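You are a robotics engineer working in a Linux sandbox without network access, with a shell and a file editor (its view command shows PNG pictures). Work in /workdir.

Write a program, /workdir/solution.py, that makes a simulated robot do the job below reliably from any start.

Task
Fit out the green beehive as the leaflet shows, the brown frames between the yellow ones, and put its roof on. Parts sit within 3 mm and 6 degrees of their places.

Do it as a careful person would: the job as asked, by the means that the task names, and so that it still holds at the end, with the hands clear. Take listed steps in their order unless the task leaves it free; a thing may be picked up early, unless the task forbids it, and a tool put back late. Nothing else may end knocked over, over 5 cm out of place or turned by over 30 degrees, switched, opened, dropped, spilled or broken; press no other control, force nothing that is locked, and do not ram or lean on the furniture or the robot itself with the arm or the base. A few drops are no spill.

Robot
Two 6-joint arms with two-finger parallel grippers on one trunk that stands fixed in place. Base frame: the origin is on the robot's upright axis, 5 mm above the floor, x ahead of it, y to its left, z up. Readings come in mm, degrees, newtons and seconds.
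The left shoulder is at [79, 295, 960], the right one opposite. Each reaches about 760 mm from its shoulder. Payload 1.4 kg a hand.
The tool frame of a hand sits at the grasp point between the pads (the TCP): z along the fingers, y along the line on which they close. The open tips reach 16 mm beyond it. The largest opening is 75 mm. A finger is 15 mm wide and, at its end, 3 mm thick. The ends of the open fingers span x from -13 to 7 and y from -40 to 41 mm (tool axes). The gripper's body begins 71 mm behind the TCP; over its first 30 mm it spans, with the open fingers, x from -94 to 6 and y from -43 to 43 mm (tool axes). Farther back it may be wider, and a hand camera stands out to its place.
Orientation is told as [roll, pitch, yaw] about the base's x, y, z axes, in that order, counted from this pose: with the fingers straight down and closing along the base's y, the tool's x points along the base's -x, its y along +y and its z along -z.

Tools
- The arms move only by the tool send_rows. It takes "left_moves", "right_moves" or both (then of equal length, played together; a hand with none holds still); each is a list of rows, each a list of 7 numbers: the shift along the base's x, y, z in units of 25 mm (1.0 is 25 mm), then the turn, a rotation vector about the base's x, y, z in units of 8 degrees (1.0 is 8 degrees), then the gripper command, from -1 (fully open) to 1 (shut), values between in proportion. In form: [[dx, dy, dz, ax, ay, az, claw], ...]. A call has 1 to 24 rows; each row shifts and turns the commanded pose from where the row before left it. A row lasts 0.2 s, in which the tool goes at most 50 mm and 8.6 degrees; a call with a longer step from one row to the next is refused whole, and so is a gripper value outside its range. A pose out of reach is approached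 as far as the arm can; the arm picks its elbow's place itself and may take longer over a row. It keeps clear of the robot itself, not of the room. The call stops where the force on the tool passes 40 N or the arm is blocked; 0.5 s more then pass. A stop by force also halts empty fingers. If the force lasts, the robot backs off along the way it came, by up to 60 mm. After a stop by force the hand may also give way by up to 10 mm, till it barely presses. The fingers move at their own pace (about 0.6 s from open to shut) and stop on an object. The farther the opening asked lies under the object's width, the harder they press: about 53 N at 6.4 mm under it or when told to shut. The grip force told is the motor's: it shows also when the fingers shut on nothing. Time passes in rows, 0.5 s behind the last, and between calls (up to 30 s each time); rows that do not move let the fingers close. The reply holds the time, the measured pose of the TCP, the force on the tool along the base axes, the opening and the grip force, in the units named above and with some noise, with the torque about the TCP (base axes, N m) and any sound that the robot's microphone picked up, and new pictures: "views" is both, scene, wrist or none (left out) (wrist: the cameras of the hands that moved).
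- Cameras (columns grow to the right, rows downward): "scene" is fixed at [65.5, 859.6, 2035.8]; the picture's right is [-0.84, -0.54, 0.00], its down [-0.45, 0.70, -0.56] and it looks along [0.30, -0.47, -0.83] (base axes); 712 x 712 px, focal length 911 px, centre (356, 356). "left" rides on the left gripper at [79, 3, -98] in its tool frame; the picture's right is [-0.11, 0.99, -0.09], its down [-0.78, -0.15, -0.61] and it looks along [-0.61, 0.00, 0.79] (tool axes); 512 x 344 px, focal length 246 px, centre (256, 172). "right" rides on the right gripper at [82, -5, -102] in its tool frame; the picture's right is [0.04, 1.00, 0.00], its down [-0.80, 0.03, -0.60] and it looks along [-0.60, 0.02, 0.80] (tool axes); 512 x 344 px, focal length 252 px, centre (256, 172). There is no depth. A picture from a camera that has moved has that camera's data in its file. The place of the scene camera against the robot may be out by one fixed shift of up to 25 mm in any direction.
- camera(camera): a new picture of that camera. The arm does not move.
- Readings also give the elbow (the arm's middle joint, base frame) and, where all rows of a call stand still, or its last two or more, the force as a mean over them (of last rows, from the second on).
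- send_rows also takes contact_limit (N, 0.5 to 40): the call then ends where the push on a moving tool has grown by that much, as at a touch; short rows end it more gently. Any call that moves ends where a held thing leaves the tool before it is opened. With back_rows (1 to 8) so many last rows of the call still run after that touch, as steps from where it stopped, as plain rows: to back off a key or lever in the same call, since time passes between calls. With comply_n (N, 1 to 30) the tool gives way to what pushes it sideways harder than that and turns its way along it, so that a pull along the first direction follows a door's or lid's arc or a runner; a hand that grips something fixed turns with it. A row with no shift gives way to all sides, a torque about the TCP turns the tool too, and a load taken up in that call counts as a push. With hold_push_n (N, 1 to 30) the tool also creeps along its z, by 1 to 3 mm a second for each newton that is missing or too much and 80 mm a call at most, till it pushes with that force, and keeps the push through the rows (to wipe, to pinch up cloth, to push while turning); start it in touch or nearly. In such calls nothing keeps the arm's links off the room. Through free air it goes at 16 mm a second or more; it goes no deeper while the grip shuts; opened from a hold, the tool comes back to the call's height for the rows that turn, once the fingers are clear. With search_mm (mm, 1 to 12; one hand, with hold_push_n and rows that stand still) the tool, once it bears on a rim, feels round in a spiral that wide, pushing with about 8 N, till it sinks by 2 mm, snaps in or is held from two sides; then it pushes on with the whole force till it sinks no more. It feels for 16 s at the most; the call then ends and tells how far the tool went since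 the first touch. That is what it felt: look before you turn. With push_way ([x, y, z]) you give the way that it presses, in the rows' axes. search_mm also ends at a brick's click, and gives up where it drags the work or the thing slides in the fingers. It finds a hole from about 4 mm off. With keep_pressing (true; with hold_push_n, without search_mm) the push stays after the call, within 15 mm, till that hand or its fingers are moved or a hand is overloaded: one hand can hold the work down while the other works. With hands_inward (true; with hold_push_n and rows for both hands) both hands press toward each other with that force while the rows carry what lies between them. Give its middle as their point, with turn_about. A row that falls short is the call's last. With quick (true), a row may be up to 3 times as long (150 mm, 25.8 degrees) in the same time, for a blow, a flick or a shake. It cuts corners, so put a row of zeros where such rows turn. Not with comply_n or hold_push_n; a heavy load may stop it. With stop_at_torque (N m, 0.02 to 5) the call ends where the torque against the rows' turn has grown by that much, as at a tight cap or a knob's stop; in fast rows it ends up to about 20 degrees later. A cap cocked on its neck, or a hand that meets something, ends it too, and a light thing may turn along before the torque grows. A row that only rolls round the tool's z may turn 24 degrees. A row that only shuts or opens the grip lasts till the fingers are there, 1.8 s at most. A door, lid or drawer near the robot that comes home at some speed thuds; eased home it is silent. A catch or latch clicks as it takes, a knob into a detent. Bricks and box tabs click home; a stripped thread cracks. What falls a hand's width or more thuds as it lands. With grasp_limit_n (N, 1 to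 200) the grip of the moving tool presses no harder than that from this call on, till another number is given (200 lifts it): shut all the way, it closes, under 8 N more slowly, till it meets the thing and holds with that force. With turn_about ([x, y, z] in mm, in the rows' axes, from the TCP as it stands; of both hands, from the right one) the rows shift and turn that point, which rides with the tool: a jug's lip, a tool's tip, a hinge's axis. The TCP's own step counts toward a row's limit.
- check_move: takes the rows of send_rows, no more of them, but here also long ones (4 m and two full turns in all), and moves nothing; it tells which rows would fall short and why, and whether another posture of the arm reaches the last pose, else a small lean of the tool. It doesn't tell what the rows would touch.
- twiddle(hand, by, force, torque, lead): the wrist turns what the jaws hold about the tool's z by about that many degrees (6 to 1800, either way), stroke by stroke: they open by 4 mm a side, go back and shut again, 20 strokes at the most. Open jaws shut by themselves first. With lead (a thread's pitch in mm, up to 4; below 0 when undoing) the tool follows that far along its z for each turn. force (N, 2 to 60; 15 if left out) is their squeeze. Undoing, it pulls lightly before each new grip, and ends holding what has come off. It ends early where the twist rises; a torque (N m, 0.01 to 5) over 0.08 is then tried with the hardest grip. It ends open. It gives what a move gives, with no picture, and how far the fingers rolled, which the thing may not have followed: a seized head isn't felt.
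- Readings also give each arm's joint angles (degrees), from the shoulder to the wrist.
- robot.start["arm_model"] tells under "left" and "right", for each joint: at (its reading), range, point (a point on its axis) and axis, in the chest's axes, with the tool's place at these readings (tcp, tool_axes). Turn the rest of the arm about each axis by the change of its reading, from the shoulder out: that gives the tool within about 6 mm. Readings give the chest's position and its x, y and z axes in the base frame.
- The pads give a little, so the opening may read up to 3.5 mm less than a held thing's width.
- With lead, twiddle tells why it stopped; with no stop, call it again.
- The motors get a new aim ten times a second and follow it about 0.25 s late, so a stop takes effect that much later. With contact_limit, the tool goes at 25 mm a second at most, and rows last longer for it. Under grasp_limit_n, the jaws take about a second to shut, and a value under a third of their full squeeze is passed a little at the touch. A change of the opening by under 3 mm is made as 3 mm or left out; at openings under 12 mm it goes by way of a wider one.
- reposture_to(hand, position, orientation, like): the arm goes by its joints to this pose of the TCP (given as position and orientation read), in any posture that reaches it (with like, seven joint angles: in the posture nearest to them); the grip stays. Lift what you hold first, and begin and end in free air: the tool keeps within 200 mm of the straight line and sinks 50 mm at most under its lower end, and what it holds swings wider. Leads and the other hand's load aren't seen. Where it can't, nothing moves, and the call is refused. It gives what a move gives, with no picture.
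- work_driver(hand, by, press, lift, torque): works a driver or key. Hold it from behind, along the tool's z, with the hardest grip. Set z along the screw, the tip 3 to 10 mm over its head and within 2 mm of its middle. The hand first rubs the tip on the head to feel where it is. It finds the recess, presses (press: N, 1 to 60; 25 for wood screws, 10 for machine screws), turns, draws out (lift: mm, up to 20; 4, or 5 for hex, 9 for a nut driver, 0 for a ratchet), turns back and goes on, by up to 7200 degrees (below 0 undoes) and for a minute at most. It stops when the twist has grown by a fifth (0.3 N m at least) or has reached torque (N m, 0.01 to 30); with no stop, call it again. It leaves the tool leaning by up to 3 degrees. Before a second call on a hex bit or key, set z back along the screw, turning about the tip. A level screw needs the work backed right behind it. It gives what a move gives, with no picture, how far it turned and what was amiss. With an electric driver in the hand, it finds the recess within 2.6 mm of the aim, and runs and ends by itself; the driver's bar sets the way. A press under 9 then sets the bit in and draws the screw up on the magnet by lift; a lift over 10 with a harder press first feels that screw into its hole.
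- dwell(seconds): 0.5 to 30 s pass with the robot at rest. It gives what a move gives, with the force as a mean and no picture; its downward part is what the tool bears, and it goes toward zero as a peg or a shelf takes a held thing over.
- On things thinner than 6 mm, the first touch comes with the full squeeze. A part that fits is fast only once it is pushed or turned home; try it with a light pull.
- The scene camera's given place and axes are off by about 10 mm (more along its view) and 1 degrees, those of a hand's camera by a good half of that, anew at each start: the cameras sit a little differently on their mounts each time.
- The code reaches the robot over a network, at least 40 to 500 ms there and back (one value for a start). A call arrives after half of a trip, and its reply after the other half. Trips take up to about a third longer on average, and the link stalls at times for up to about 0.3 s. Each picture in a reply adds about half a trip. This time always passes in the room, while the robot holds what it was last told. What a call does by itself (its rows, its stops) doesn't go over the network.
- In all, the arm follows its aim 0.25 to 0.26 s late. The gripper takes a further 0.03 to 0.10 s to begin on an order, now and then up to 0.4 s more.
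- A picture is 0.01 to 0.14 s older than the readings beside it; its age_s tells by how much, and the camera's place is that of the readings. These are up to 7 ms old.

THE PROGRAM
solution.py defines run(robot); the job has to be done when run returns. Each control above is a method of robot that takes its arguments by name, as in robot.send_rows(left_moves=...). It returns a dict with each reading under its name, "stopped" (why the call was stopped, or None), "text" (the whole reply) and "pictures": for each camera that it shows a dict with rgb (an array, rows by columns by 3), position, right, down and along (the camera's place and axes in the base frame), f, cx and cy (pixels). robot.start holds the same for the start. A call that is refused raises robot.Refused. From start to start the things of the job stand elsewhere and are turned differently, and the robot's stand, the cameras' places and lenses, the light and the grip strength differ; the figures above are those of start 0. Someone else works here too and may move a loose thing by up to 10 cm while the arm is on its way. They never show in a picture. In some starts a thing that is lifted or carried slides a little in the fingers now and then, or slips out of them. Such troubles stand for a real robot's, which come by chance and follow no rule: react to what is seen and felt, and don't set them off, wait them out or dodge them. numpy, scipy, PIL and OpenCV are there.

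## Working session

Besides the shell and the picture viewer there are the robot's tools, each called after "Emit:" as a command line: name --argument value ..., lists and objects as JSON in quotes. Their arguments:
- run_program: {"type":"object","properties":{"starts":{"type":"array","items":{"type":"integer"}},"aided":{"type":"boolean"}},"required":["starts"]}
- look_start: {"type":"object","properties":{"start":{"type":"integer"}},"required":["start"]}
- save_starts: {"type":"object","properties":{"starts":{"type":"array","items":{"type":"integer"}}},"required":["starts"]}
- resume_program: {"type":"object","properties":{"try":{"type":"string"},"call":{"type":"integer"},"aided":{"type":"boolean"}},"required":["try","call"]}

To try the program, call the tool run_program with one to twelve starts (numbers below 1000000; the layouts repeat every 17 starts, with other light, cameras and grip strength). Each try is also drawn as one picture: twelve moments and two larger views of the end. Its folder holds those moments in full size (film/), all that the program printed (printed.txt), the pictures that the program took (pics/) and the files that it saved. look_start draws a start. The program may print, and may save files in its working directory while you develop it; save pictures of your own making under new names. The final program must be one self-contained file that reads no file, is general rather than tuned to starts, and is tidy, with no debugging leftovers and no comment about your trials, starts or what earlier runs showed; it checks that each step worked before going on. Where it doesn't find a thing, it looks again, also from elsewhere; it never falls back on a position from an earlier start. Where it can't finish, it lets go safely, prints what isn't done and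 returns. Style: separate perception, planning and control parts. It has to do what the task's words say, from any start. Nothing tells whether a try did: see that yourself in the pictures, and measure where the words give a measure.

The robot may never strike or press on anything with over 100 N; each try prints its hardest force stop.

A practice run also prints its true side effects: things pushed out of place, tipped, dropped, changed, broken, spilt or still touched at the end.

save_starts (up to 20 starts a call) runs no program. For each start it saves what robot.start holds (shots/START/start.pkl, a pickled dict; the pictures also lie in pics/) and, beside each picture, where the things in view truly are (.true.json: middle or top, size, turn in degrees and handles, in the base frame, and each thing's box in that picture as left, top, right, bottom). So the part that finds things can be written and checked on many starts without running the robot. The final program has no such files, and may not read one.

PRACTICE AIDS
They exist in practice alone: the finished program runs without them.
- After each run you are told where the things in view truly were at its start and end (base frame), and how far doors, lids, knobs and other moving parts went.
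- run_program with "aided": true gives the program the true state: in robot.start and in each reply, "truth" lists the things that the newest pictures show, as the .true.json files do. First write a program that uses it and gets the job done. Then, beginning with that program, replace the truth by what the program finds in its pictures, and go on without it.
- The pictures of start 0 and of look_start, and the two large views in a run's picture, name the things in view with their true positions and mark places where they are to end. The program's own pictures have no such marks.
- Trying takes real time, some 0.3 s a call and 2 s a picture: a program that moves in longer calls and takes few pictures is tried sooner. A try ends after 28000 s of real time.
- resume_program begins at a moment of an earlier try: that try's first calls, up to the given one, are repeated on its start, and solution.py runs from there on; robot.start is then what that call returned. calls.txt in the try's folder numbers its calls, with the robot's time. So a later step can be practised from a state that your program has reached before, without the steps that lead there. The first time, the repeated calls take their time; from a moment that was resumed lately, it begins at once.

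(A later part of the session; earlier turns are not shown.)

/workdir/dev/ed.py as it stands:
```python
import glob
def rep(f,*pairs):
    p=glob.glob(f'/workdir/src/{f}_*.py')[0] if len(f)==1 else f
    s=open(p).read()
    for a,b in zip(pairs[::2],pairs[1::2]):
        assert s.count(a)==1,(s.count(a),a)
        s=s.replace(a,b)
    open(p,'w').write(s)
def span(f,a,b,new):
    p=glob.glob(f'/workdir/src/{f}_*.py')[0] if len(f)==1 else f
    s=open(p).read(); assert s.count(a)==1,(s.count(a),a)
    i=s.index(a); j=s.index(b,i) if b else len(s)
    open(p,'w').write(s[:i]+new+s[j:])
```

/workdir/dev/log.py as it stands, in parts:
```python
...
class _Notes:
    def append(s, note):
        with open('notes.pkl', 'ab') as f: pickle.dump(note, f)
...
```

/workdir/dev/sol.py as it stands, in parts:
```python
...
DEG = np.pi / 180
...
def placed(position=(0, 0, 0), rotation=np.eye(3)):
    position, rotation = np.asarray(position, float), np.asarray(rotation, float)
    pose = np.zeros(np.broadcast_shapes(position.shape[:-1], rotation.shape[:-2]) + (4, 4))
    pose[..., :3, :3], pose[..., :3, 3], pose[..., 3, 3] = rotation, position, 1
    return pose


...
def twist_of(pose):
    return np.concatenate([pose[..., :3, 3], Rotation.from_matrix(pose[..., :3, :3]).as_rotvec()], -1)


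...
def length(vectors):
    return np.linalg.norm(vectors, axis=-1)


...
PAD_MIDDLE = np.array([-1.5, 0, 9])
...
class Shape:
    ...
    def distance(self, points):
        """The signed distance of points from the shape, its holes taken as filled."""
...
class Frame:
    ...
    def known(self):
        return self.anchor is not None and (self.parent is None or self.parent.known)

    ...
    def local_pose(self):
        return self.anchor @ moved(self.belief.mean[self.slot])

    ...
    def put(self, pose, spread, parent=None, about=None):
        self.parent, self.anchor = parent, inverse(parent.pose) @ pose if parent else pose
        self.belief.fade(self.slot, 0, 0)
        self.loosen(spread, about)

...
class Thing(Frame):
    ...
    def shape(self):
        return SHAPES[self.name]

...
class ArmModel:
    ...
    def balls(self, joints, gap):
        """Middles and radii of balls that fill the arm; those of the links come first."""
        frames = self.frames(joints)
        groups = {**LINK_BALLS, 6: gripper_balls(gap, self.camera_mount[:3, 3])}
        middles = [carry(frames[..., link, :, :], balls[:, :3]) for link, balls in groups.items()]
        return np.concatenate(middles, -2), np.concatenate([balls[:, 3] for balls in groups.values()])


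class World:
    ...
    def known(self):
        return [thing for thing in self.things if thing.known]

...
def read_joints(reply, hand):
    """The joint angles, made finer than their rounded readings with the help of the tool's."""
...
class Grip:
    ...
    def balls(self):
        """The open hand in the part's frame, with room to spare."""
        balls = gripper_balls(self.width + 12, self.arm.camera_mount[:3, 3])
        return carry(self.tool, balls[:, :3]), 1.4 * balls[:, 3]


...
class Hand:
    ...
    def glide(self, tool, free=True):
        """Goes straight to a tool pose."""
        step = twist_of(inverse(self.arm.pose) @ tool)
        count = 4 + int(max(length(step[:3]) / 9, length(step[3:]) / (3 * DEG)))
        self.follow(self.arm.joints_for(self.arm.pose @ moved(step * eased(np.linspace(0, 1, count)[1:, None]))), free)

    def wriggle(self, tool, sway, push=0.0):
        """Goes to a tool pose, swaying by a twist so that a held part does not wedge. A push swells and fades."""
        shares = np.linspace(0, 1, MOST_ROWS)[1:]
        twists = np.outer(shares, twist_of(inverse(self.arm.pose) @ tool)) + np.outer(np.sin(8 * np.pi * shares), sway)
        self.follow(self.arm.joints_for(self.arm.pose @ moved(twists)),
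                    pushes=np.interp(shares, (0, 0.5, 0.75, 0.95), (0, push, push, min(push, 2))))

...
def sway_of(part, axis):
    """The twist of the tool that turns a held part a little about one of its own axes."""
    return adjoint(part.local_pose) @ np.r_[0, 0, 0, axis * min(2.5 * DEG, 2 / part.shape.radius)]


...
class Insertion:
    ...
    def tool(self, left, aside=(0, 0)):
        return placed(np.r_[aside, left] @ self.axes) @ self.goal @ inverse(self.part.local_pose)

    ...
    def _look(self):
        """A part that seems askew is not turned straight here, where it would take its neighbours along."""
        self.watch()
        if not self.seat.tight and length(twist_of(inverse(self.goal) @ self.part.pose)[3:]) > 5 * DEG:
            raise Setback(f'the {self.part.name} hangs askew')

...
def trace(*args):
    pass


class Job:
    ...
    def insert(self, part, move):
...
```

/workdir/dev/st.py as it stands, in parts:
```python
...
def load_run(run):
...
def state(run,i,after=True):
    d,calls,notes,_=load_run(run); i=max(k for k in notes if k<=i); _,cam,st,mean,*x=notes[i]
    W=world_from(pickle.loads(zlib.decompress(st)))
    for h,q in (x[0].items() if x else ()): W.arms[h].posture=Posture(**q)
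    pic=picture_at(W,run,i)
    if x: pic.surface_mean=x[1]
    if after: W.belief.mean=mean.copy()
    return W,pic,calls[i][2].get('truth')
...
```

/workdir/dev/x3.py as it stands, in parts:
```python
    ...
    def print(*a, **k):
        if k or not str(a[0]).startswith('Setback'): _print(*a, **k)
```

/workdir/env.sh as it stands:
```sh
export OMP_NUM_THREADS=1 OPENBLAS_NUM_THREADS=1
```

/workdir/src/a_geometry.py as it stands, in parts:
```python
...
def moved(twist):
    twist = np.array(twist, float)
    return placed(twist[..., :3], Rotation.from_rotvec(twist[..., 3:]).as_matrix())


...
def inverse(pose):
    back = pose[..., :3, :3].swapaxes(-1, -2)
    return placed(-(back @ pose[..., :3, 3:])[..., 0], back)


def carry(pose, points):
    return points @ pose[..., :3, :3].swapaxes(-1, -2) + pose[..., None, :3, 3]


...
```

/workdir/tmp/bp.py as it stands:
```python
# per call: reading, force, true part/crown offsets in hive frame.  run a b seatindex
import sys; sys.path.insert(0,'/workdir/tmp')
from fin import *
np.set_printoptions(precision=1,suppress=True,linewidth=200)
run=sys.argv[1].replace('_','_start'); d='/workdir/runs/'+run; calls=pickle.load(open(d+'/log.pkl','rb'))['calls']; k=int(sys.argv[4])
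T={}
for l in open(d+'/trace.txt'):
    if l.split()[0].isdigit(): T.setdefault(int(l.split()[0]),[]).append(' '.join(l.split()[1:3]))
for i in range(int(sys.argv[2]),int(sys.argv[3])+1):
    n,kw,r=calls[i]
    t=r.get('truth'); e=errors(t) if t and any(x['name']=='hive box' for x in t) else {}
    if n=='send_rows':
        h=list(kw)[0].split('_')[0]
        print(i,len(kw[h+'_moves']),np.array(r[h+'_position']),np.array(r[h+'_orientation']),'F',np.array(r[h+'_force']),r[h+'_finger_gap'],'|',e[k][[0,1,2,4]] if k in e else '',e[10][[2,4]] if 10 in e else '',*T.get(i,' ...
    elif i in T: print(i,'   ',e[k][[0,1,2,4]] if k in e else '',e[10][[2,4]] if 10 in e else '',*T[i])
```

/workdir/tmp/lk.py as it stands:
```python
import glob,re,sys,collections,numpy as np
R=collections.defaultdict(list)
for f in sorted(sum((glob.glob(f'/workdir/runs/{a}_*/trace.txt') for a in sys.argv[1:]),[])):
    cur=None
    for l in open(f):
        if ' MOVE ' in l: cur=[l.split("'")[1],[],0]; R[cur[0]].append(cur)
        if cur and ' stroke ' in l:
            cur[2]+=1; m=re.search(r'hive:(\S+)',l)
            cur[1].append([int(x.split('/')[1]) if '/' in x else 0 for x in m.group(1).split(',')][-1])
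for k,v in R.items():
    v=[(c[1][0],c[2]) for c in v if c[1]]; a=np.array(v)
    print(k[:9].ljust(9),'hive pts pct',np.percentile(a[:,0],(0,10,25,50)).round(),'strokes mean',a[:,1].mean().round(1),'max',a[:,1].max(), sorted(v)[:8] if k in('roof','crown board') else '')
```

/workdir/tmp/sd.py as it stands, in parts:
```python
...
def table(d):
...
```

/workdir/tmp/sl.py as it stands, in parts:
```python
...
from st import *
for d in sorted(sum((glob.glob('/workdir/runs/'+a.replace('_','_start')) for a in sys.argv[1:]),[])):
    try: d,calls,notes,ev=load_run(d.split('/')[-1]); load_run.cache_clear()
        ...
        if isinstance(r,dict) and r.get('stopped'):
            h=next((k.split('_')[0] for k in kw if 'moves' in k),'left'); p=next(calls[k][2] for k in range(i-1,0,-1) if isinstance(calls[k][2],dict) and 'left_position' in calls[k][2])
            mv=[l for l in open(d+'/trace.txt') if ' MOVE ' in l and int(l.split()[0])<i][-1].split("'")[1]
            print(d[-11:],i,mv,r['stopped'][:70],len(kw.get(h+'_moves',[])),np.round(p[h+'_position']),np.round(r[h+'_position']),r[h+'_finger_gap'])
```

View /workdir/tmp/a.png

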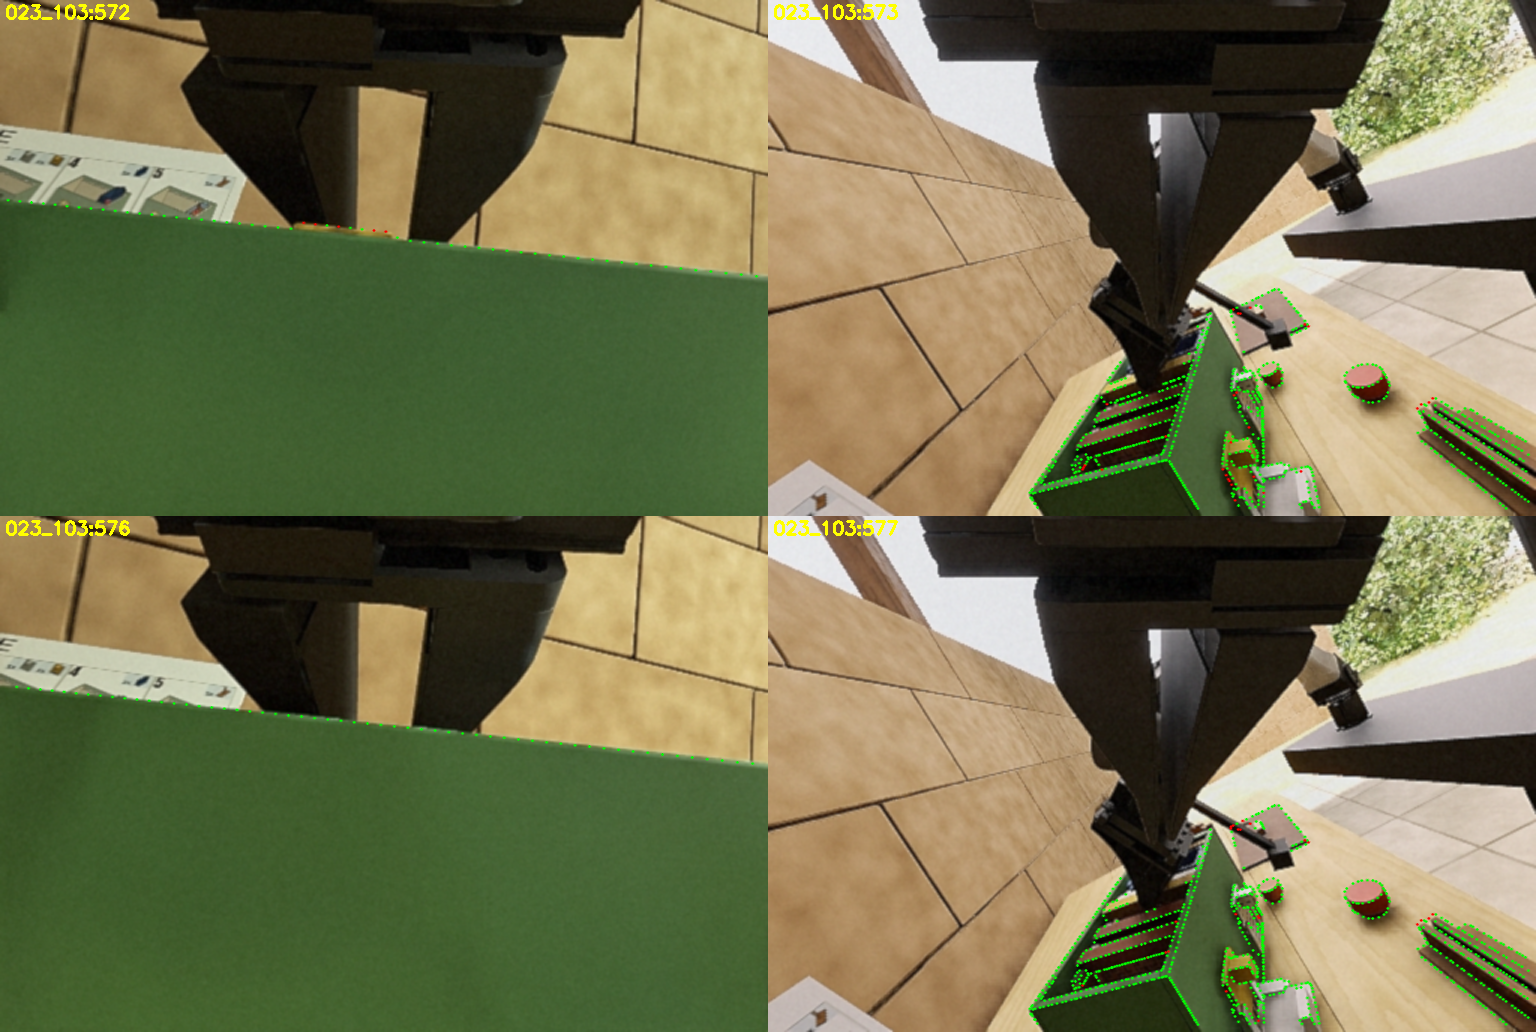

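```bash
cd /workdir; . ./env.sh; sed -n 120,205p src/a_geometry.py; python tmp/bp.py 023_103 572 604 8; python - <<'E'
import sys; sys.path.insert(0,'/workdir/dev')
from st import *
np.set_printoptions(precision=1,suppress=True,linewidth=200)
for i in (573,577,586,602,619,642,1100,1105,1108):
    W,pic,T=state('023_start103',i)
    a=W.arms['right']; m,r=a.balls(a.posture.joints,a.posture.gap); out=[]
    for t in W.known():
        if t.parent is a: continue
        d=t.shape.distance(carry(inverse(t.pose),m)/t.scale)*t.scale-r
        if d.min()<8: out.append((t.name,round(d.min(),1),carry(inverse(a.pose),m[d.argmin()][None])[0].round(),r[d.argmin()].round(1)))
    print(i,out,a.camera_mount[:3,3])
E
```

```text
    """The frames of the six links and of the tool, from the foot of the arm."""
    frame, frames = np.eye(4), []
    for index, (offset, axis, sense) in enumerate(LINKS):
        step = turned(axis, sense * joints[..., index])
        step[..., :3, 3] = offset
        frame = frame @ step
        frames.append(frame)
    return np.stack(frames + [frame @ FLANGE_TO_TOOL], -3)


def joint_twists(frames):
    """One row for each joint: the twist that a turn of it gives, in the frame that `frames` are in."""
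    axes = np.stack([sense * frames[..., i, :3, axis] for i, (_, axis, sense) in enumerate(LINKS)], -2)
    return np.concatenate([np.cross(frames[..., :6, :3, 3], axes), axes], -1)


def gravity_torques(frames):
    """The torque in N m that the arm's own weight puts on each joint."""
    twists = joint_twists(frames)
    torques = np.zeros(twists.shape[:-1])
    for link, place, mass in MASSES:
        point = carry(frames[..., link, :, :], np.array([place]))
        rise = twists[..., 2] + twists[..., 3] * point[..., 1] - twists[..., 4] * point[..., 0]
        torques[..., :link + 1] -= 9.81e-3 * mass * rise[..., :link + 1]
    return torques


def solve_joints(tool):
    """The joint angles for tool poses told from the foot of the arm; NaN where they are too far."""
    wrist = (tool @ inverse(FLANGE_TO_TOOL))[..., :3, 3]
    swing = np.arctan2(wrist[..., 1], wrist[..., 0])
    in_plane = turned(2, -swing) @ tool
    pitch = np.arctan2(in_plane[..., 0, 2], in_plane[..., 2, 2]) % (2 * np.pi)
    out = length(wrist[..., :2]) - 20 - 74 * np.sin(pitch)
    up = wrist[..., 2] - 74 * np.cos(pitch)
    upper, fore = 264, np.hypot(60, 245)
    cosine = (out ** 2 + up ** 2 - upper ** 2 - fore ** 2) / (2 * upper * fore)
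    bend = np.arccos(np.where(np.abs(cosine) > 1.05, np.nan, np.clip(cosine, -1, 1)))
    shoulder = np.arctan2(out, up) - np.arctan2(fore * np.sin(bend), upper + fore * cosine)
    elbow = bend + np.arctan2(60, 245)
    rest = turned(1, -pitch) @ in_plane
    return np.stack([swing, shoulder, elbow, pitch - shoulder - elbow,
                     np.arctan2(rest[..., 1, 2], rest[..., 2, 2]),
                     np.arctan2(rest[..., 0, 1], rest[..., 0, 0])], -1)


def joint_room(joints):
    """How far the joint nearest to a limit is from it; negative where there is no such posture."""
    return np.nan_to_num(np.minimum(joints - JOINT_LOW, JOINT_HIGH - joints).min(-1), nan=-1.0)


def ball_row(first, last, radius, count):
    return np.c_[np.linspace(first, last, count), np.full(count, radius)]


def gripper_balls(gap, camera):
    """Balls (x, y, z, radius) in the tool frame that fill the gripper and its camera."""
    balls = []
    for z in (14.8, 10, 5, 0, -6, -13, -21, -30, -41, -58):
        back, front, thickness = (np.interp(-z, -FINGER[:, 0], FINGER[:, i]) for i in (1, 2, 3))
        radius = thickness / 2 + 0.3
        for side in BOTH_WAYS:
            y = side * (gap / 2 + radius)
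            balls.append(ball_row((back + 0.7 * radius, y, z), (front - 0.8 * radius, y, z), radius, 4))
    balls += [ball_row((-85, y, -80), (-3, y, -80), 12, 5) for y in (-32, -11, 11, 32)]
    housing = camera + (6, 0, -10)
    balls += [ball_row((-44, 0, -105), (-44, 0, -170), 32, 3), [[-82, 0, -97, 16]],
              ball_row((0, 0, -124), housing, 8, 5), [[*housing, 20]]]
    return np.vstack(balls)


def gripper_blocks(gap):
    """Corner sets in the tool frame whose convex hulls cover the fingers and their carriage."""
    blocks = [grid((-94, 8), np.multiply(BOTH_WAYS, max(52, gap / 2 + 26)), (-60, -90))]
    for side in BOTH_WAYS:
        sections = [grid((back, front), (side * gap / 2, side * (gap / 2 + thickness)), (z,))
                    for z, back, front, thickness in FINGER]
        blocks += [np.vstack(pair) for pair in zip(sections, sections[1:])]
    return blocks


LINK_BALLS = {1: ball_row((0, 0, 0), (0, 0, 264), 46, 7),
              2: ball_row((-60, 0, 40), (-60, 0, 245), 40, 6),
              3: np.array([[0, 0, 35, 36], [-45, 0, 45, 36], [-68, 0, 74, 40]])}
# The bench that bears the arms, in the base frame: lowest and highest corner.
TRUNK = np.array([[-200.0, -460, 805], [160, 460, 895]])
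573     [ 0.2 -0.  11.   1. ] [-139.8    0. ] hover 6.9 lined [
574 4 [561.1 -42.5 881.3] [ -4.8 -58.4 -22.7] F [-1.8 -0.6  1.1] 18.2 | [1.1 0.4 7.  0. ] [-139.8    0. ]
575 4 [560.7 -41.9 881.4] [ -5.  -58.4 -22.5] F [-2.2 -1.2  0.3] 18.2 | [1.1 0.4 7.  0. ] [-139.8    0. ]
577     [1.1 0.4 7.  0. ] [-139.8    0. ] stroke [0.5
578 4 [561.2 -41.  887.4] [ -5.1 -58.2 -22.1] F [-1.7 -0.8 -1.9] 18.2 | [ 0.2 -0.  12.   1. ] [-139.8    0. ]
580     [ 0.2 -0.  12.   1. ] [-139.8    0. ] hover 6.9
581 2 [562.1 -40.7 887.5] [ -3.8 -58.1 -23.5] F [-0.1  1.1 -0.2] 18.2 | [-1.5 -1.  12.   1. ] [-139.8    0. ]
582 2 [562.6 -41.8 888.2] [ -4.4 -58.3 -23. ] F [1.5 2.1 0.4] 18.2 | [-1.1  0.4 13.   0. ] [-139.8    0. ] lined [-0.7
583 4 [561.8 -40.6 879.9] [ -5.9 -57.9 -21.5] F [-1.3 -1.2  0.5] 18.2 | [-0.7 -0.5  5.   1. ] [-139.8    0. ]
584 4 [561.2 -39.9 879.7] [ -5.9 -57.9 -21.4] F [-1.  -1.1  0.6] 18.2 | [-0.7 -0.5  5.   1. ] [-139.8    0. ]
586     [-0.7 -0.5  5.   1. ] [-139.8    0. ] stroke [-1.1
587 4 [561.8 -42.  887.9] [ -3.6 -58.4 -23.6] F [ 2.   3.  -0.6] 18.2 | [-0.7 -0.5 12.   0. ] [-139.8    0. ]
589     [-0.7 -0.5 12.   0. ] [-139.8    0. ] hover 6.9 lined [-0.
590 4 [560.5 -42.2 881.3] [ -5.  -58.3 -22.4] F [-0.8  0.   0.6] 18.2 | [ 1.6 -0.5  7.   0. ] [-139.8    0. ]
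591 4 [560.4 -41.7 880.9] [ -5.1 -58.5 -22.3] F [-1.9 -1.   1.1] 18.2 | [ 1.6 -0.5  7.   0. ] [-139.8    0. ]
593     [ 1.6 -0.5  7.   0. ] [-139.8    0. ] stroke [1.1
594 4 [561.3 -41.5 885.3] [ -4.5 -58.1 -22.7] F [ 0.3  0.9 -1.8] 18.2 | [-0.2 -1.4 10.   1. ] [-139.8    0. ]
596     [-0.2 -1.4 10.   1. ] [-139.8    0. ] hover 6.9
597 2 [561.1 -40.5 886. ] [ -4.6 -58.6 -22.7] F [-1.9 -0.6 -1.4] 18.2 | [ 0.2 -0.  11.   0. ] [-139.8    0. ]
598 2 [561.4 -39.5 886.5] [ -4.4 -58.6 -22.7] F [-0.5 -0.2 -1.1] 18.2 | [-1.1  0.4 11.   0. ] [-139.8    0. ] lined [-0.1
599 4 [560.5 -40.3 880.7] [ -5.4 -58.3 -21.9] F [-0.2 -0.6 -0.2] 18.2 | [ 0.2 -0.   6.   1. ] [-139.8    0. ]
600 4 [561.  -40.3 880. ] [ -5.2 -58.3 -22.1] F [-0.9 -0.5  1.5] 18.2 | [ 0.2 -0.   6.   0. ] [-139.8    0. ]
602     [ 0.2 -0.   6.   0. ] [-139.8    0. ] stroke [-0.4
603 4 [561.1 -42.8 887.8] [ -4.  -58.1 -23.1] F [ 1.3  2.  -1.3] 18.2 | [-0.2 -1.4 12.   0. ] [-139.8    0. ]
573 [] [ 67.  -15.3 -98.1]
577 [('excluder', np.float64(8.0), array([  5., -12.,   0.]), np.float64(2.4))] [ 67.  -15.3 -98.1]
586 [] [ 67.  -15.3 -98.1]
602 [] [ 67.  -15.3 -98.1]
619 [] [ 67.  -15.3 -98.1]
642 [('excluder', np.float64(7.4), array([  4., -12.,  -6.]), np.float64(2.9))] [ 67.  -15.3 -98.1]
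1100 [] [ 67.  -15.3 -98.1]
1105 [('excluder', np.float64(6.8), array([  3., -14., -21.]), np.float64(5.1))] [ 67.  -15.3 -98.1]
1108 [('excluder', np.float64(6.8), array([  3., -14., -21.]), np.float64(5.1))] [ 67.  -15.3 -98.1]
```

```bash
cd /workdir; . ./env.sh; cat tmp/sl.py; ls runs | cut -d_ -f1 | uniq -c | tr '\n' ' '; cat > tmp/pv.py <<'E'
# in-hand change of the estimate between 'lifted'-1 (grasp) and first hover, per part
import sys; sys.path.insert(0,'/workdir/dev')
from st import *
from collections import defaultdict
np.set_printoptions(precision=1,suppress=True,linewidth=200)
R=defaultdict(list)
for d in sorted(sum((glob.glob('/workdir/runs/'+a+'_start*') for a in sys.argv[1:]),[])):
    run=d.split('/')[-1]
    try: d,calls,notes,ev=load_run(run)
    except Exception as e: continue
    g=None
    for l in open(d+'/trace.txt'):
        w=l.split()
        if len(w)>2 and w[1]=='before': g=int(w[0])
        if len(w)>2 and w[1]=='hover' and g:
            i=int(w[0]); W,_,T=state(run,i); p=next((t for t in W.known() if isinstance(t.parent,ArmModel)),None)
            if p is None: continue
            k=W.things.index(p); h=p.parent.hand
            W0,_,_=state(run,g); a=W0.arms[h]; c=calls[g+1][2]
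            if h+'_position' in c: a.posture.joints=read_joints(c,h)
            l0=inverse(a.pose)@W0.things[k].pose
            e=twist_of(placed(-PAD_MIDDLE)@p.local_pose@inverse(l0)@placed(PAD_MIDDLE))/np.repeat((1,DEG),3)
            R[p.name].append((run,e)); g=None
    load_run.cache_clear()
for n,v in R.items():
    E=np.array([e for _,e in v]); print(n,len(v),'med',np.median(E,0),'mad',1.48*np.median(np.abs(E-np.median(E,0)),0))
    print('    ',*[f'{r[:3]}_{r[9:]}:{e[[0,2,4]]}' for r,e in v if abs(e[4])>1.2 or length(e[[0,2]])>2.5])
E
python tmp/pv.py 019 020 021 023
```

```text
import sys; sys.path.insert(0,'/workdir/dev')
from st import *
for d in sorted(sum((glob.glob('/workdir/runs/'+a.replace('_','_start')) for a in sys.argv[1:]),[])):
    try: d,calls,notes,ev=load_run(d.split('/')[-1]); load_run.cache_clear()
    except Exception as e: continue
    for i,(n,kw,r) in enumerate(calls):
        if isinstance(r,dict) and r.get('stopped'):
            h=next((k.split('_')[0] for k in kw if 'moves' in k),'left'); p=next(calls[k][2] for k in range(i-1,0,-1) if isinstance(calls[k][2],dict) and 'left_position' in calls[k][2])
            mv=[l for l in open(d+'/trace.txt') if ' MOVE ' in l and int(l.split()[0])<i][-1].split("'")[1]
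            print(d[-11:],i,mv,r['stopped'][:70],len(kw.get(h+'_moves',[])),np.round(p[h+'_position']),np.round(r[h+'_position']),r[h+'_finger_gap'])
      1 002       1 003       3 004       3 005       1 007       1 008       1 009       9 010       2 011       8 012      12 013      12 014      10 015       1 016       1 017      12 018      12 019      12 020      12 021       6 022      12 023 landing board 47 med [ 0.4 -0.2 -0.5 -0.1 -0.3 -0.1] mad [0.5 0.6 0.4 0.4 0.2 0.3]
     021_100:[ 2.7 -1.1 -1.7] 021_99:[ 1.8 -1.8  0. ] 023_113:[ 1.4 -0.3 -1.9]
entrance slide 45 med [ 0.3  0.  -0.5 -0.1 -0.4  0. ] mad [0.6 0.6 0.6 0.3 0.7 0.3]
     019_62:[ 1.1  4.5 -0.8] 019_70:[ 1.3 -0.2 -1.8] 019_73:[-0.   4.5 -0.2] 020_79:[ 1.5  2.5 -0.4] 021_100:[1.8 0.9 2.4] 021_96:[ 0.3  3.9 -0.8] 021_98:[ 0.8 -1.2 -1.2] 023_108:[ 1.7 -0.6 -1.4] 023_110:[ 0.4 -0.6 -2. ] 023_111:[ 0.5 -2.5  0. ]
vent slide 45 med [ 0.2 -0.1 -0.6 -0.1 -0.4  0.1] mad [0.6 0.6 0.9 0.3 0.5 0.3]
     019_62:[-1.3  3.1 -0.4] 019_65:[ 0.2 -0.3 -1.7] 019_73:[ 0.2  1.2 -1.4] 019_76:[ 2.2  0.3 -1.9] 020_82:[-1.5 -1.7 -1.6] 021_92:[-5.3  1.   1.1] 021_96:[ 0.9  2.9 -0.4] 021_97:[ 2.2 -0.7 -3.5] 021_98:[ 1.4 -1.6 -1.3] 021_99:[-1.3  0.4 -1.5] 023_107:[-0.1  2.4 -1.3] 023_112:[1.4 0.3 3.2]
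feeder 45 med [ 0.2  0.1 -0.5 -0.2 -0.  -0.1] mad [0.6 1.1 0.6 0.4 0.2 0.5]
     019_69:[ 4.   0.9 -0.1] 019_77:[0.3 0.4 1.4] 023_102:[ 3.1 -2.   0.2]
float 45 med [-0.3 -0.3 -0.7  0.2  0.1  0. ] mad [0.5 1.1 0.8 0.4 0.3 0.4]
     020_86:[-5.3 -3.  -0.1] 023_106:[-2.7 -2.3  0.3]
excluder 45 med [-0.2 -0.  -0.2 -0.1  0.1  0. ] mad [0.4 1.  0.6 0.2 0.2 0.3]
     020_79:[ 3.6  3.9 -0. ] 021_98:[ 1.2 -0.6  1.3]
brood frame 90 med [-0.3  0.1 -0.   0.   0.1 -0.1] mad [0.3 0.9 0.6 0.3 0.2 0.2]
     019_63:[1.4 0.8 1.4] 019_70:[2.5 1.3 2.7] 020_86:[0.5 1.2 3.1] 021_91:[-0.3  0.7  1.5] 021_96:[2.  1.8 0.3] 023_112:[ 3.5  3.2 -0.7]
honey frame 91 med [-0.3 -0.1 -0.  -0.   0.1 -0. ] mad [0.6 0.8 0.7 0.3 0.2 0.3]
     019_73:[-1.   2.1  2.8] 020_79:[ 2.5  2.7 -0.7] 020_81:[3.3 2.  1.1] 021_101:[ 0.4 -1.5  3.1] 021_92:[3.2 2.6 0.5] 021_94:[-0.3  0.4  3. ] 021_96:[ 2.5  2.1 -0.2] 021_97:[3.3 3.5 0.2] 021_97:[-0.1  0.   4.8] 021_99:[ 2.4  2.  -0. ] 023_104:[4.4 3.5 0.3]
crown board 42 med [-0.1  0.2 -0.3 -0.1 -0.  -0. ] mad [0.4 0.6 0.4 0.1 0.1 0.1]
     019_63:[ 4.4  4.  -0.5] 020_79:[-5.9  7.6 -3. ] 020_89:[ 3.   2.  -0.2] 021_100:[ 2.1  1.7 -0.5] 023_104:[-7.5  8.2 -2.5]
feed bung 43 med [ 0.1  0.1 -0.7 -0.2 -1.5  0. ] mad [0.5 0.7 0.5 0.3 0.5 0.2]
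     019_62:[ 0.2 -0.3 -1.9] 019_63:[ 0.1 -1.1 -1.7] 019_69:[-0.1 -0.4 -2.2] 019_72:[-0.7 -0.1  1.6] 019_75:[ 0.1 -0.2 -1.7] 019_76:[ 0.4 -1.  -1.9] 019_76:[-0.5 -1.1 -1.4] 019_77:[ 0.4 -0.7 -1.7] 020_78:[ 1.6 -1.1 -1.6] 020_79:[ 0.7 -1.1 -1.8] 020_80:[ 0.4 -1.4 -2. ] 020_81:[-0.9 -1.   5.1] 020_83:[-0.6 -1.   3.8] 020_84:[ 0.9 -0.9 -1.8] 020_85:[ 1.7 -0.6  8.1] 020_86:[ 0.2 -0.3 -1.7] 020_87:[ 0.5 -0.3 -1.7] 020_89:[-0.7 -0.3  1.8] 021_101:[ 0.4 -0.4 -1.9] 021_90:[ 0.8 -1.6 -1.6] 021_91:[-0.6  1.9 -1.8] 021_92:[-0.  -0.4  2.1] 021_93:[-0.3 -0.1 -1.8] 021_94:[ 0.4 -1.  -1.3] 021_95:[ 0.7 -0.7 -1.2] 021_96:[-0.3 -0.4 -1.7] 021_97:[-0.4 -1.   1.3] 021_98:[-0.8  0.3  5.7] 021_99:[ 0.9 -1.5 -1.2] 023_103:[ 0.4 -1.  -1.6] 023_104:[ 0.4 -0.7 -1.7] 023_106:[-0.1 -1.2  1.9] 023_107:[ 0.4 -0.5 -1.4] 023_108:[-0.3 -0.7 -1.8] 023_109:[ 0.   0.1 -1.5] 023_110:[ 0.2 -0.4 -1.8] 023_111:[ 0.9 -1.3 -1.5]
cell plug 44 med [ 0.3  0.2 -0.9  0.  -1.4 -0. ] mad [0.4 0.6 0.6 0.3 1.5 0.3]
     019_62:[ 0.  -0.9 -2.4] 019_65:[-0.2  0.1 -1.5] 019_65:[ 0.4  0.4 -4.8] 019_69:[  3.4 -15.4   7.2] 019_72:[ 0.1 -0.9  2.3] 019_75:[ 0.5 -1.8 -2.1] 019_77:[-0.4  0.2 -2. ] 020_78:[ 0.2 -1.4  2.2] 020_79:[ 0.3 -1.  -2.1] 020_80:[ 0.1 -2.6 -1.6] 020_82:[ 0.5 -1.2 -1.9] 020_83:[-1.1 -1.  -2.5] 020_85:[-0.5 -0.4  3. ] 020_86:[ 0.8 -2.2 -3.8] 020_87:[ 1.1 -0.8 -2.1] 020_89:[ 1.3 -1.5 -1.8] 021_100:[-0.  -0.6  2.4] 021_90:[ 0. -1.  2.] 021_91:[ 0.1 -0.5 -1.4] 021_92:[ 0.2 -1.   2.3] 021_93:[-0.  -1.  -2.4] 021_94:[ 0.3 -0.5 -2.1] 021_95:[-0.2  0.5 -1.8] 021_96:[ 0.4 -1.2 -1.6] 021_97:[-7.   0.5 -0.1] 021_99:[ 0.8 -0.9 -1.8] 023_103:[ 0.1 -0.7 -2.5] 023_105:[ 0.7 -0.8 -1.7] 023_106:[-1.1 -0.5  2.3] 023_107:[ 1.1 -1.6 -1.5] 023_108:[ 0.9 -0.5 -1.4] 023_109:[ 1.8 -3.   1.9] 023_110:[ 0.2 -0.9 -2.4] 023_111:[-0.2 -0.9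  1.5]
roof 41 med [-0.2  0.3  0.   0.1  0.  -0. ] mad [0.8 0.6 0.9 0.4 0.1 0.4]
     019_70:[3.6 1.3 0.4] 020_82:[ 1.5 -3.1 -0.1] 021_90:[4.1 0.4 5.6] 021_92:[ 2.8 -0.8  1.7] 021_94:[-3.1  4.1 -0.7] 021_95:[-0.1 -2.8  0.1] 023_105:[1.3 3.2 0.1] 023_106:[ 1.8 -2.9  0.1] 023_109:[-2.5  1.5  0.1]
```

```bash
cd /workdir; . ./env.sh; tmp/ev 023_111 | grep -E "honey|SETBACK" | tail -5; python tmp/bp.py 023_111 640 729 9 | grep -E "stroke" ; tmp/t 023_111 640 729 150 | grep stroke | tail -9; tmp/ev 023_105 | grep -E "feeder|SETBACK|float" | head -20
```

```text
769 SEATED honey frame [-0.2 0.3 -0.0 0.0 -0.0 -0.2]
831 SETBACK the hive is not where it was
850 sought honey frame 0.61/169 False [ 567. -118. 84.]
862 sought honey frame 0.61/225 False [ 567. -117. 84.]
862 SEATED honey frame [0.8 0.2 0.1 -0.0 -0.2 0.1]
643     [2.2 0.4 7.9 0. ] [-141.    0.] stroke [-0.1
652     [1.2 0.2 7.9 0. ] [-141.    0.] stroke [-0.2
660     [1.2 0.2 7.9 1. ] [-141.    0.] stroke [0.1
673     [0.  1.1 6.9 1. ] [-141.    0.] stroke [-0.4
680     [2.  1.4 6.9 0. ] [-141.    0.] stroke [1.4
687     [-1.   0.9  6.9  1. ] [-141.    0.] stroke [-1.8
700     [1.  1.2 6.9 1. ] [-141.    0.] stroke [0.6
712     [2.2 0.4 7.9 1. ] [-141.    0.] stroke [1.9
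728     [-0.8 -0.   5.9  1. ] [-141.    0.] stroke [-1.5
643 stroke [-0.1 0.5 8.0] [0.4 -0.1 -0.3] max 8.5 hive:87/140,81/183 honey:-,72/16
652 stroke [-0.2 0.3 7.9] [0.8 -0.3 -0.4] max 8.8 hive:87/139,80/172 honey:-,75/17
660 stroke [0.1 -0.4 8.7] [0.1 0.8 -0.2] max 9.0 hive:86/143,81/173 honey:-,76/16
673 stroke [-0.4 -0.3 7.1] [0.8 0.1 -0.4] max 8.0 hive:85/139,80/170 honey:-,81/26
680 stroke [1.4 -0.2 7.2] [0.5 -0.1 -0.2] max 7.8 hive:86/142,80/161 honey:-,75/17
687 stroke [-1.8 -0.2 6.8] [0.2 0.2 -0.0] max 7.1 hive:86/140,81/165 honey:-,81/27
700 stroke [0.6 -0.0 6.7] [0.9 -0.1 -0.3] max 7.7 hive:82/141,80/151 honey:-,80/24
712 stroke [1.9 -0.3 7.8] [0.3 0.8 -0.1] max 8.3 hive:86/217,81/158 honey:-,76/17
728 stroke [-1.5 -0.3 5.7] [0.0 0.6 -0.0] max 5.9 hive:87/144,80/148 honey:-,80/25
300 MOVE ('feeder', 'r48 w2 [22.6 0.0 73.1]', 2.1, 'seat')
461 SETBACK the feeder does not go in
461 MOVE ('feeder', 'r47 w3 [21.4 -1.6 73.4]', 2.0, 'seat')
626 SEATED feeder [-0.3 0.2 0.0 0.2 0.1 -0.3]
626 MOVE ('float', 'r44 w12 [0.0 0.0 68.1]', 1.8, 'seat')
671 SEATED float [-1.4 -0.6 0.0 0.0 -0.1 0.0]
1019 sought float 0.58/60 False [571. -6. 92.]
1031 sought float 0.62/97 False [571. -6. 92.]
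1031 SEATED float [2.3 -0.4 -0.0 0.1 -0.1 -0.2]
1031 SETBACK the float does not sit right
1031 MOVE ('float', 'r44 w12 [0.0 0.0 68.0]', 2.3, 'seat')
1062 SEATED float [-0.7 -0.5 -0.0 0.0 -0.0 0.0]
```

```bash
cd /workdir; . ./env.sh; paste <(python tmp/bp.py 023_105 300 626 3 | grep -E "stroke" | cut -c1-38) <(tmp/t 023_105 300 626 150 | grep stroke) ; tmp/t 023_111 800 832 170 | grep -v nudge | tail -8; python tmp/lk.py 019 020 021 023
```

```text
335     [ 1.6 -0.9 80.1  0. ] [-136.6 	335 stroke [0.3 -1.9 81.0] [-0.3 0.0 0.3] max 81.3 hive:74/256,82/265 feede:85/198,80/68
341     [ 0.8  0.4 66.1  0. ] [-136.6 	341 stroke [0.2 0.2 66.2] [0.4 0.1 0.1] max 66.8 hive:78/314,81/265 feede:84/183,81/61
350     [ 1.3  2.3 24.1  1. ] [-136.6 	350 stroke [0.2 0.6 24.0] [1.1 0.4 -0.2] max 25.3 hive:81/238,81/261 feede:79/90,76/45
357     [ 0.3  2.5 24.1  0. ] [-136.6 	357 stroke [-0.6 1.1 24.3] [0.7 0.3 -0.0] max 25.2 hive:78/235,81/261 feede:78/101,77/47
364     [ 0.7  1.1 24.1  0. ] [-136.6 	364 stroke [-0.8 1.3 24.5] [0.6 0.2 -0.0] max 25.2 hive:80/258,81/261 feede:80/88,78/47
371     [-0.3  1.4 24.1  1. ] [-136.6 	371 stroke [-1.0 0.9 24.3] [0.9 0.4 -0.0] max 25.4 hive:82/197,81/260 feede:78/92,77/47
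378     [ 0.4  0.2 18.1  0. ] [-136.6 	378 stroke [-0.7 -1.1 18.6] [0.5 0.1 -0.1] max 19.1 hive:84/178,81/258 feede:81/75,75/34
385     [0.7 1.1 7.1 1. ] [-136.6    0	385 stroke [0.4 1.0 7.0] [0.6 -0.3 -0.2] max 7.8 hive:88/116,81/257 feede:-,79/39
393     [-0.6  0.4  7.1  0. ] [-136.6 	393 stroke [-0.2 1.1 6.8] [0.1 0.1 -0.1] max 7.0 hive:86/353,82/261 feede:-,72/38
404     [0.4 0.2 6.1 1. ] [-136.6    0	404 stroke [0.6 1.2 6.4] [0.8 -0.3 0.0] max 7.4 hive:88/121,82/256 feede:-,79/37
413     [-1.8 -0.3  7.1  0. ] [-136.6 	413 stroke [-1.5 1.2 7.2] [0.3 0.3 -0.2] max 7.6 hive:87/104,82/256 feede:-,78/38
423     [0.4 0.2 7.1 0. ] [-136.6    0	423 stroke [0.2 1.0 7.1] [0.2 -0.1 -0.1] max 7.3 hive:87/119,82/262 feede:-,74/42
431     [ 1.4 -0.1  8.1  0. ] [-136.6 	431 stroke [1.6 1.2 7.5] [-0.1 0.2 -0.3] max 7.7 hive:87/230,82/256 feede:-,77/35
445     [-2.8 -0.   7.1  0. ] [-136.6 	445 stroke [-2.1 0.8 7.3] [0.0 0.2 0.2] max 7.4 hive:86/160,82/259 feede:-,73/34
452     [2.6 0.6 7.1 0. ] [-136.6    0	452 stroke [2.5 0.9 7.6] [0.0 0.1 0.3] max 7.6 hive:85/218,82/257 feede:-,75/34
460     [-1.5  0.7  6.1  1. ] [-136.6 	460 stroke [-0.7 1.1 6.4] [0.0 0.5 0.2] max 6.6 hive:86/344,82/263 feede:-,74/31
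477     [ 2.5 -3.5 78.1  0. ] [-136.6 	477 stroke [0.7 -3.4 78.6] [-0.3 0.1 -0.1] max 79.0 hive:76/286,82/286 feede:85/199,83/67
484     [ 1.4 -0.1 67.1  0. ] [-136.6 	484 stroke [-0.3 -0.5 67.0] [0.3 0.3 -0.1] max 67.4 hive:77/312,82/293 feede:84/180,81/67
496     [ 0.7  1.1 24.1  1. ] [-136.6 	496 stroke [-1.1 0.2 24.0] [1.0 -1.0 -0.2] max 25.5 hive:82/238,81/275 feede:76/89,69/42
505     [ 0.9  2.1 24.1  1. ] [-136.6 	505 stroke [-0.5 0.8 24.2] [0.8 -0.0 -0.1] max 25.1 hive:76/234,81/282 feede:79/93,73/42
513     [ 1.9  1.8 24.1  1. ] [-136.6 	513 stroke [0.2 0.9 24.5] [0.8 0.2 0.3] max 25.4 hive:77/233,82/279 feede:80/98,70/40
520     [ 0.9  2.1 24.1  1. ] [-136.6 	520 stroke [-0.3 0.7 24.3] [1.0 0.4 0.1] max 25.6 hive:79/198,81/269 feede:78/90,72/40
527     [ 0.9  2.1 24.1  0. ] [-136.6 	527 stroke [-0.8 1.1 24.5] [0.7 0.3 0.1] max 25.3 hive:83/257,81/278 feede:82/98,71/41
538     [ 1.4 -0.1 19.1  1. ] [-136.6 	538 stroke [-0.5 -2.0 18.9] [0.5 -0.8 0.1] max 19.8 hive:84/173,82/267 feede:82/76,73/28
550     [ 1.4 -0.1  7.1  1. ] [-136.6 	550 stroke [0.7 1.0 6.9] [0.7 -1.0 0.1] max 8.1 hive:88/120,82/272 feede:-,77/33
560     [1.6 0.9 7.1 1. ] [-136.6    0	560 stroke [0.7 1.5 7.1] [0.3 -0.6 -0.2] max 7.7 hive:87/122,82/277 feede:-,72/37
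570     [-1.3  1.6  8.1  0. ] [-136.6 	570 stroke [-0.9 1.7 7.9] [0.7 -0.1 -0.3] max 8.7 hive:86/102,81/268 feede:-,74/36
579     [0.7 1.1 6.1 0. ] [-136.6    0	579 stroke [0.4 1.1 6.8] [0.7 -0.1 -0.2] max 7.6 hive:88/121,82/271 feede:-,72/33
586     [0.7 1.1 6.1 0. ] [-136.6    0	586 stroke [0.5 1.5 6.4] [0.2 -0.0 -0.1] max 6.6 hive:87/114,82/277 feede:-,68/31
594     [-1.5  0.7  7.1  0. ] [-136.6 	594 stroke [-1.4 1.1 7.0] [0.1 0.6 0.1] max 7.3 hive:87/400,82/267 feede:-,59/26
602     [-0.3  1.4  6.1  0. ] [-136.6 	602 stroke [0.8 1.4 6.2] [0.2 0.0 -0.1] max 6.5 hive:87/116,82/281 feede:-,73/31
610     [0.7 1.1 7.1 1. ] [-136.6    0	610 stroke [1.8 1.3 7.4] [0.1 -0.2 -0.1] max 7.6 hive:86/334,82/269 feede:-,75/38
618     [-0.8 -0.5  2.1  1. ] [-136.6 	618 stroke [-1.0 -2.1 2.3] [-0.2 0.3 0.2] max 2.6 hive:87/135,82/271 feede:-,64/21
800 lookout [ -3. 44. 59. 66. -61. 20.]
807 hover 8.0 aim [0. 0.] [0.2 -0.4 12.4] [-0.2 -0.1 0.1] max 13.0 hive:78/142,78/237 crown:69/198,70/79
816 lined [ 0.1 -0.1] [0.0 0.1 12.7] [-0.2 -0.0 -0.1] max 13.1 
820 stroke [-0.7 1.1 7.2] [1.1 0.3 0.3] max 9.1 hive:85/151,79/248 crown:69/169,78/86
823 hover 8.0 aim [ 0.3 -0.5] [0.2 -0.1 14.5] [-0.2 -0.3 -0.1] max 15.3 hive:88/70,76/241 crown:79/123,74/74
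823 lined [ 0.3 -0.4] [0.2 -0.1 14.5] [-0.2 -0.3 -0.1] max 15.3 
827 stroke [0.0 -0.2 4.7] [0.4 -1.5 -0.2] max 8.3 hive:88/153,78/250 crown:81/158,55/38
831 SETBACK the hive is not where it was
landing b hive pts pct [ 72. 165. 196. 241.] strokes mean 1.2 max 7 
entrance  hive pts pct [168. 192. 252. 296.] strokes mean 1.0 max 2 
vent slid hive pts pct [170. 218. 242. 291.] strokes mean 1.0 max 1 
feeder    hive pts pct [ 95. 184. 202. 260.] strokes mean 5.7 max 17 
float     hive pts pct [215. 222. 268. 366.] strokes mean 1.1 max 3 
excluder  hive pts pct [149. 187. 218. 273.] strokes mean 3.3 max 5 
brood fra hive pts pct [134. 185. 208. 237.] strokes mean 3.4 max 11 
honey fra hive pts pct [100. 135. 154. 184.] strokes mean 3.9 max 12 
crown boa hive pts pct [ 57. 107. 135. 165.] strokes mean 2.1 max 7 [(57, 3), (98, 1), (99, 2), (102, 3), (106, 2), (110, 5), (113, 2), (117, 4)]
feed bung hive pts pct [ 76. 103. 139. 201.] strokes mean 1.1 max 3 
cell plug hive pts pct [ 96. 130. 154. 172.] strokes mean 1.1 max 2 
roof      hive pts pct [ 0. 10. 24. 54.] strokes mean 1.5 max 9 [(0, 1), (0, 1), (0, 1), (0, 1), (6, 1), (10, 1), (13, 1), (14, 9)]Traceback (most recent call last):
  File "/workdir/tmp/lk.py", line 12, in <module>
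    print(k[:9].ljust(9),'hive pts pct',np.percentile(a[:,0],(0,10,25,50)).round(),'strokes mean',a[:,1].mean().round(1),'max',a[:,1].max(), sorted(v)[:8] if k in('roof','crown board') else '')
                                                      ~^^^^^
IndexError: too many indices for array: array is 1-dimensional, but 2 were indexed
```

```bash
cd /workdir; . ./env.sh; cd dev; python - <<'E'
from ed import rep, span
rep('g','''        for _ in range(9):
            aim = places[''','''        for failed in range(9):
            aim = places[''',
'''            offsets = self.offsets(section)
            if offsets[:, 2].max() < distance - 1.8 and astray < 2.5:
                if gate.porch:
                    self.hand.glide(self.tool(offsets[:, 2].mean() - 1, (0, -2)), free=False)
                    trace('lowered', self, section)
                return
''','''            if astray < 2.5 and self._coax(gate, twisting=failed > 0 and not self.seat.tight):
                return
''',
'''    def _thrust(self, stroke, section, enough):''','''    def _coax(self, gate, twisting):
        """Whether the part is through the gate, or slips through as it is swayed and twisted there."""
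        section, inside = self.section(gate), gate.distance * self.part.scale - 1.8
        sways = [(self.own_axes[2], 1)] * twisting
        if gate.porch and self.offsets(section)[:, 2].max() < inside:
            self.hand.glide(self.tool(self.offsets(section)[:, 2].mean() - 1, (0, -2)), free=False)
            trace('lowered', self, section)
            sways, inside = [(self.own_axes[1], 0), (self.own_axes[2], 1)], inside - 2 * gate.porch
        for axis, push in sways:
            offsets = self.offsets(section)
            if offsets[:, 2].max() > inside:
                self.hand.wriggle(self.tool(inside - 3 - 2.5 * gate.porch, offsets[:, :2].mean(0)),
                                  sway_of(self.part, axis), push)
                self._look()
                trace(f'coaxed {push}', self, section)
        return self.offsets(section)[:, 2].max() < inside

    def _thrust(self, stroke, section, enough):''')
rep('c','''    def note_table(self):''','''    @staticmethod
    def level(thing, spread):
        """Puts a thing upright on the table."""
        flat = np.array([1, 1, 0, 0, 0, 1])
        thing.put(moved(twist_of(thing.pose) * flat), spread * flat)

    def note_table(self):''')
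E
cd ..; grep -n "FREEDOM\|(1, 1, 0, 0, 0, 1)" src/*.py; sed -n 1,118p src/a_geometry.py
```

```text
src/d_vision.py:397:    FREEDOM = np.array([1, 1, 0, 0, 0, 1])
src/d_vision.py:402:        self.doubt = self.FREEDOM * np.repeat((self.step, 6), 3)
src/d_vision.py:565:    FREEDOM = np.array([1, 1, 1, 1.3, 1.3, 1])
src/d_vision.py:587:    FREEDOM = np.array([1, 1, 1, 1.3, 1.3, 1.3])
src/h_job.py:344:            thing.put(moved(twist_of(thing.pose) * (1, 1, 0, 0, 0, 1)), (4, 4, 0, 0, 0, 3))
"""Fit out the model beehive as its leaflet shows, and put the roof on.

The file has five parts:
  models      the geometry of the robot and of the kit,
  perception  one Kalman filter over the arms' errors and all poses, fed by edges in the pictures,
  planning    grasps, hand-overs, viewpoints and paths that touch nothing,
  control     arm motion that allows for the friction in the joints,
  the job     the leaflet's steps, each checked before the next.

Lengths are in mm and angles in radians unless a name says otherwise. Poses are 4 x 4 matrices and
twists are (shift, rotation vector). The world frame has the base's axes, with z = 0 on the table top.
"""
import itertools
from contextlib import contextmanager, suppress
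from dataclasses import dataclass, replace
from functools import partial
from types import SimpleNamespace

import cv2
import numpy as np
from scipy.linalg import block_diag
from scipy.spatial import ConvexHull
from scipy.spatial.transform import Rotation

# ======================================================================================================
# Models: poses
# ======================================================================================================

DEG = np.pi / 180
X, Y, Z = np.eye(3)
BOTH_WAYS = (-1, 1)


def placed(position=(0, 0, 0), rotation=np.eye(3)):
    position, rotation = np.asarray(position, float), np.asarray(rotation, float)
    pose = np.zeros(np.broadcast_shapes(position.shape[:-1], rotation.shape[:-2]) + (4, 4))
    pose[..., :3, :3], pose[..., :3, 3], pose[..., 3, 3] = rotation, position, 1
    return pose


def turned(axis, angle):
    """A turn about the x, y or z axis (0, 1 or 2)."""
    i, j = (axis + 1) % 3, (axis + 2) % 3
    pose = np.zeros(np.shape(angle) + (4, 4))
    pose[..., axis, axis] = pose[..., 3, 3] = 1
    pose[..., i, i] = pose[..., j, j] = np.cos(angle)
    pose[..., j, i] = np.sin(angle)
    pose[..., i, j] = -pose[..., j, i]
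    return pose


def moved(twist):
    twist = np.array(twist, float)
    return placed(twist[..., :3], Rotation.from_rotvec(twist[..., 3:]).as_matrix())


def twist_of(pose):
    return np.concatenate([pose[..., :3, 3], Rotation.from_matrix(pose[..., :3, :3]).as_rotvec()], -1)


def inverse(pose):
    back = pose[..., :3, :3].swapaxes(-1, -2)
    return placed(-(back @ pose[..., :3, 3:])[..., 0], back)


def carry(pose, points):
    return points @ pose[..., :3, :3].swapaxes(-1, -2) + pose[..., None, :3, 3]


def adjoint(pose):
    """Maps a twist in the frame `pose` to the same motion told in the outer frame."""
    (x, y, z), rotation = pose[:3, 3], pose[:3, :3]
    out = np.zeros((6, 6))
    out[:3, :3] = out[3:, 3:] = rotation
    out[:3, 3:] = np.array([[0, -z, y], [z, 0, -x], [-y, x, 0]]) @ rotation
    return out


def length(vectors):
    return np.linalg.norm(vectors, axis=-1)


def unit(vectors):
    return vectors / (length(vectors)[..., None] + 1e-12)


def grid(*axes):
    return np.array(list(itertools.product(*axes)), float)


def between(first, last, count):
    """Poses on the straight way from `first` to `last`, both included."""
    return first @ moved(np.outer(np.linspace(0, 1, count), twist_of(inverse(first) @ last)))


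# ======================================================================================================
# Models: the robot
# ======================================================================================================

SIDES = {'left': 1, 'right': -1}
SHOULDERS = {hand: np.array([60.0, 300 * side, 960]) for hand, side in SIDES.items()}
# For each joint: the offset from the joint before, the axis, and the sense of the turn.
LINKS = [((0, 0, 0), 2, 1), ((20, 0, 0), 1, 1), ((0, 0, 264), 1, 1),
         ((-60, 0, 245), 1, 1), ((0, 0, 74), 0, -1), ((0, 0, 0), 2, -1)]
FLANGE_TO_TOOL = placed((44, 0, 166.3))
JOINT_LOW = np.array([-145, -86, 22, -88, -88, -116]) * DEG
JOINT_HIGH = np.array([145, 116, 173, 88, 88, 116]) * DEG
# The link that bears a mass, the mass's place on it, and its kilograms.
MASSES = [(1, (0, 0, 132), 1.47), (2, (-54, 0, 122), 0.98), (3, (-55, 0, 62), 0.47),
          (4, (0, 0, 0), 0.40), (5, (0, 0, 75), 0.55)]
FULL_GAP = 75.0
PAD_MIDDLE = np.array([-1.5, 0, 9])
# Sections through a finger in the tool frame: z, x of its back and its front, and its thickness.
FINGER = np.array([[16.3, -5.7, 5.1, 2.3], [9, -12.8, 7.1, 2.3], [0, -20, 6.7, 4.2], [-10, -27.4, 6.7, 5.9],
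                   [-20, -36.5, 7.1, 9.1], [-30, -49, 7.2, 13.4], [-40, -63, 7.2, 17.6],
                   [-49, -93, 7.2, 21.2], [-62, -94, 7.2, 23]])
```

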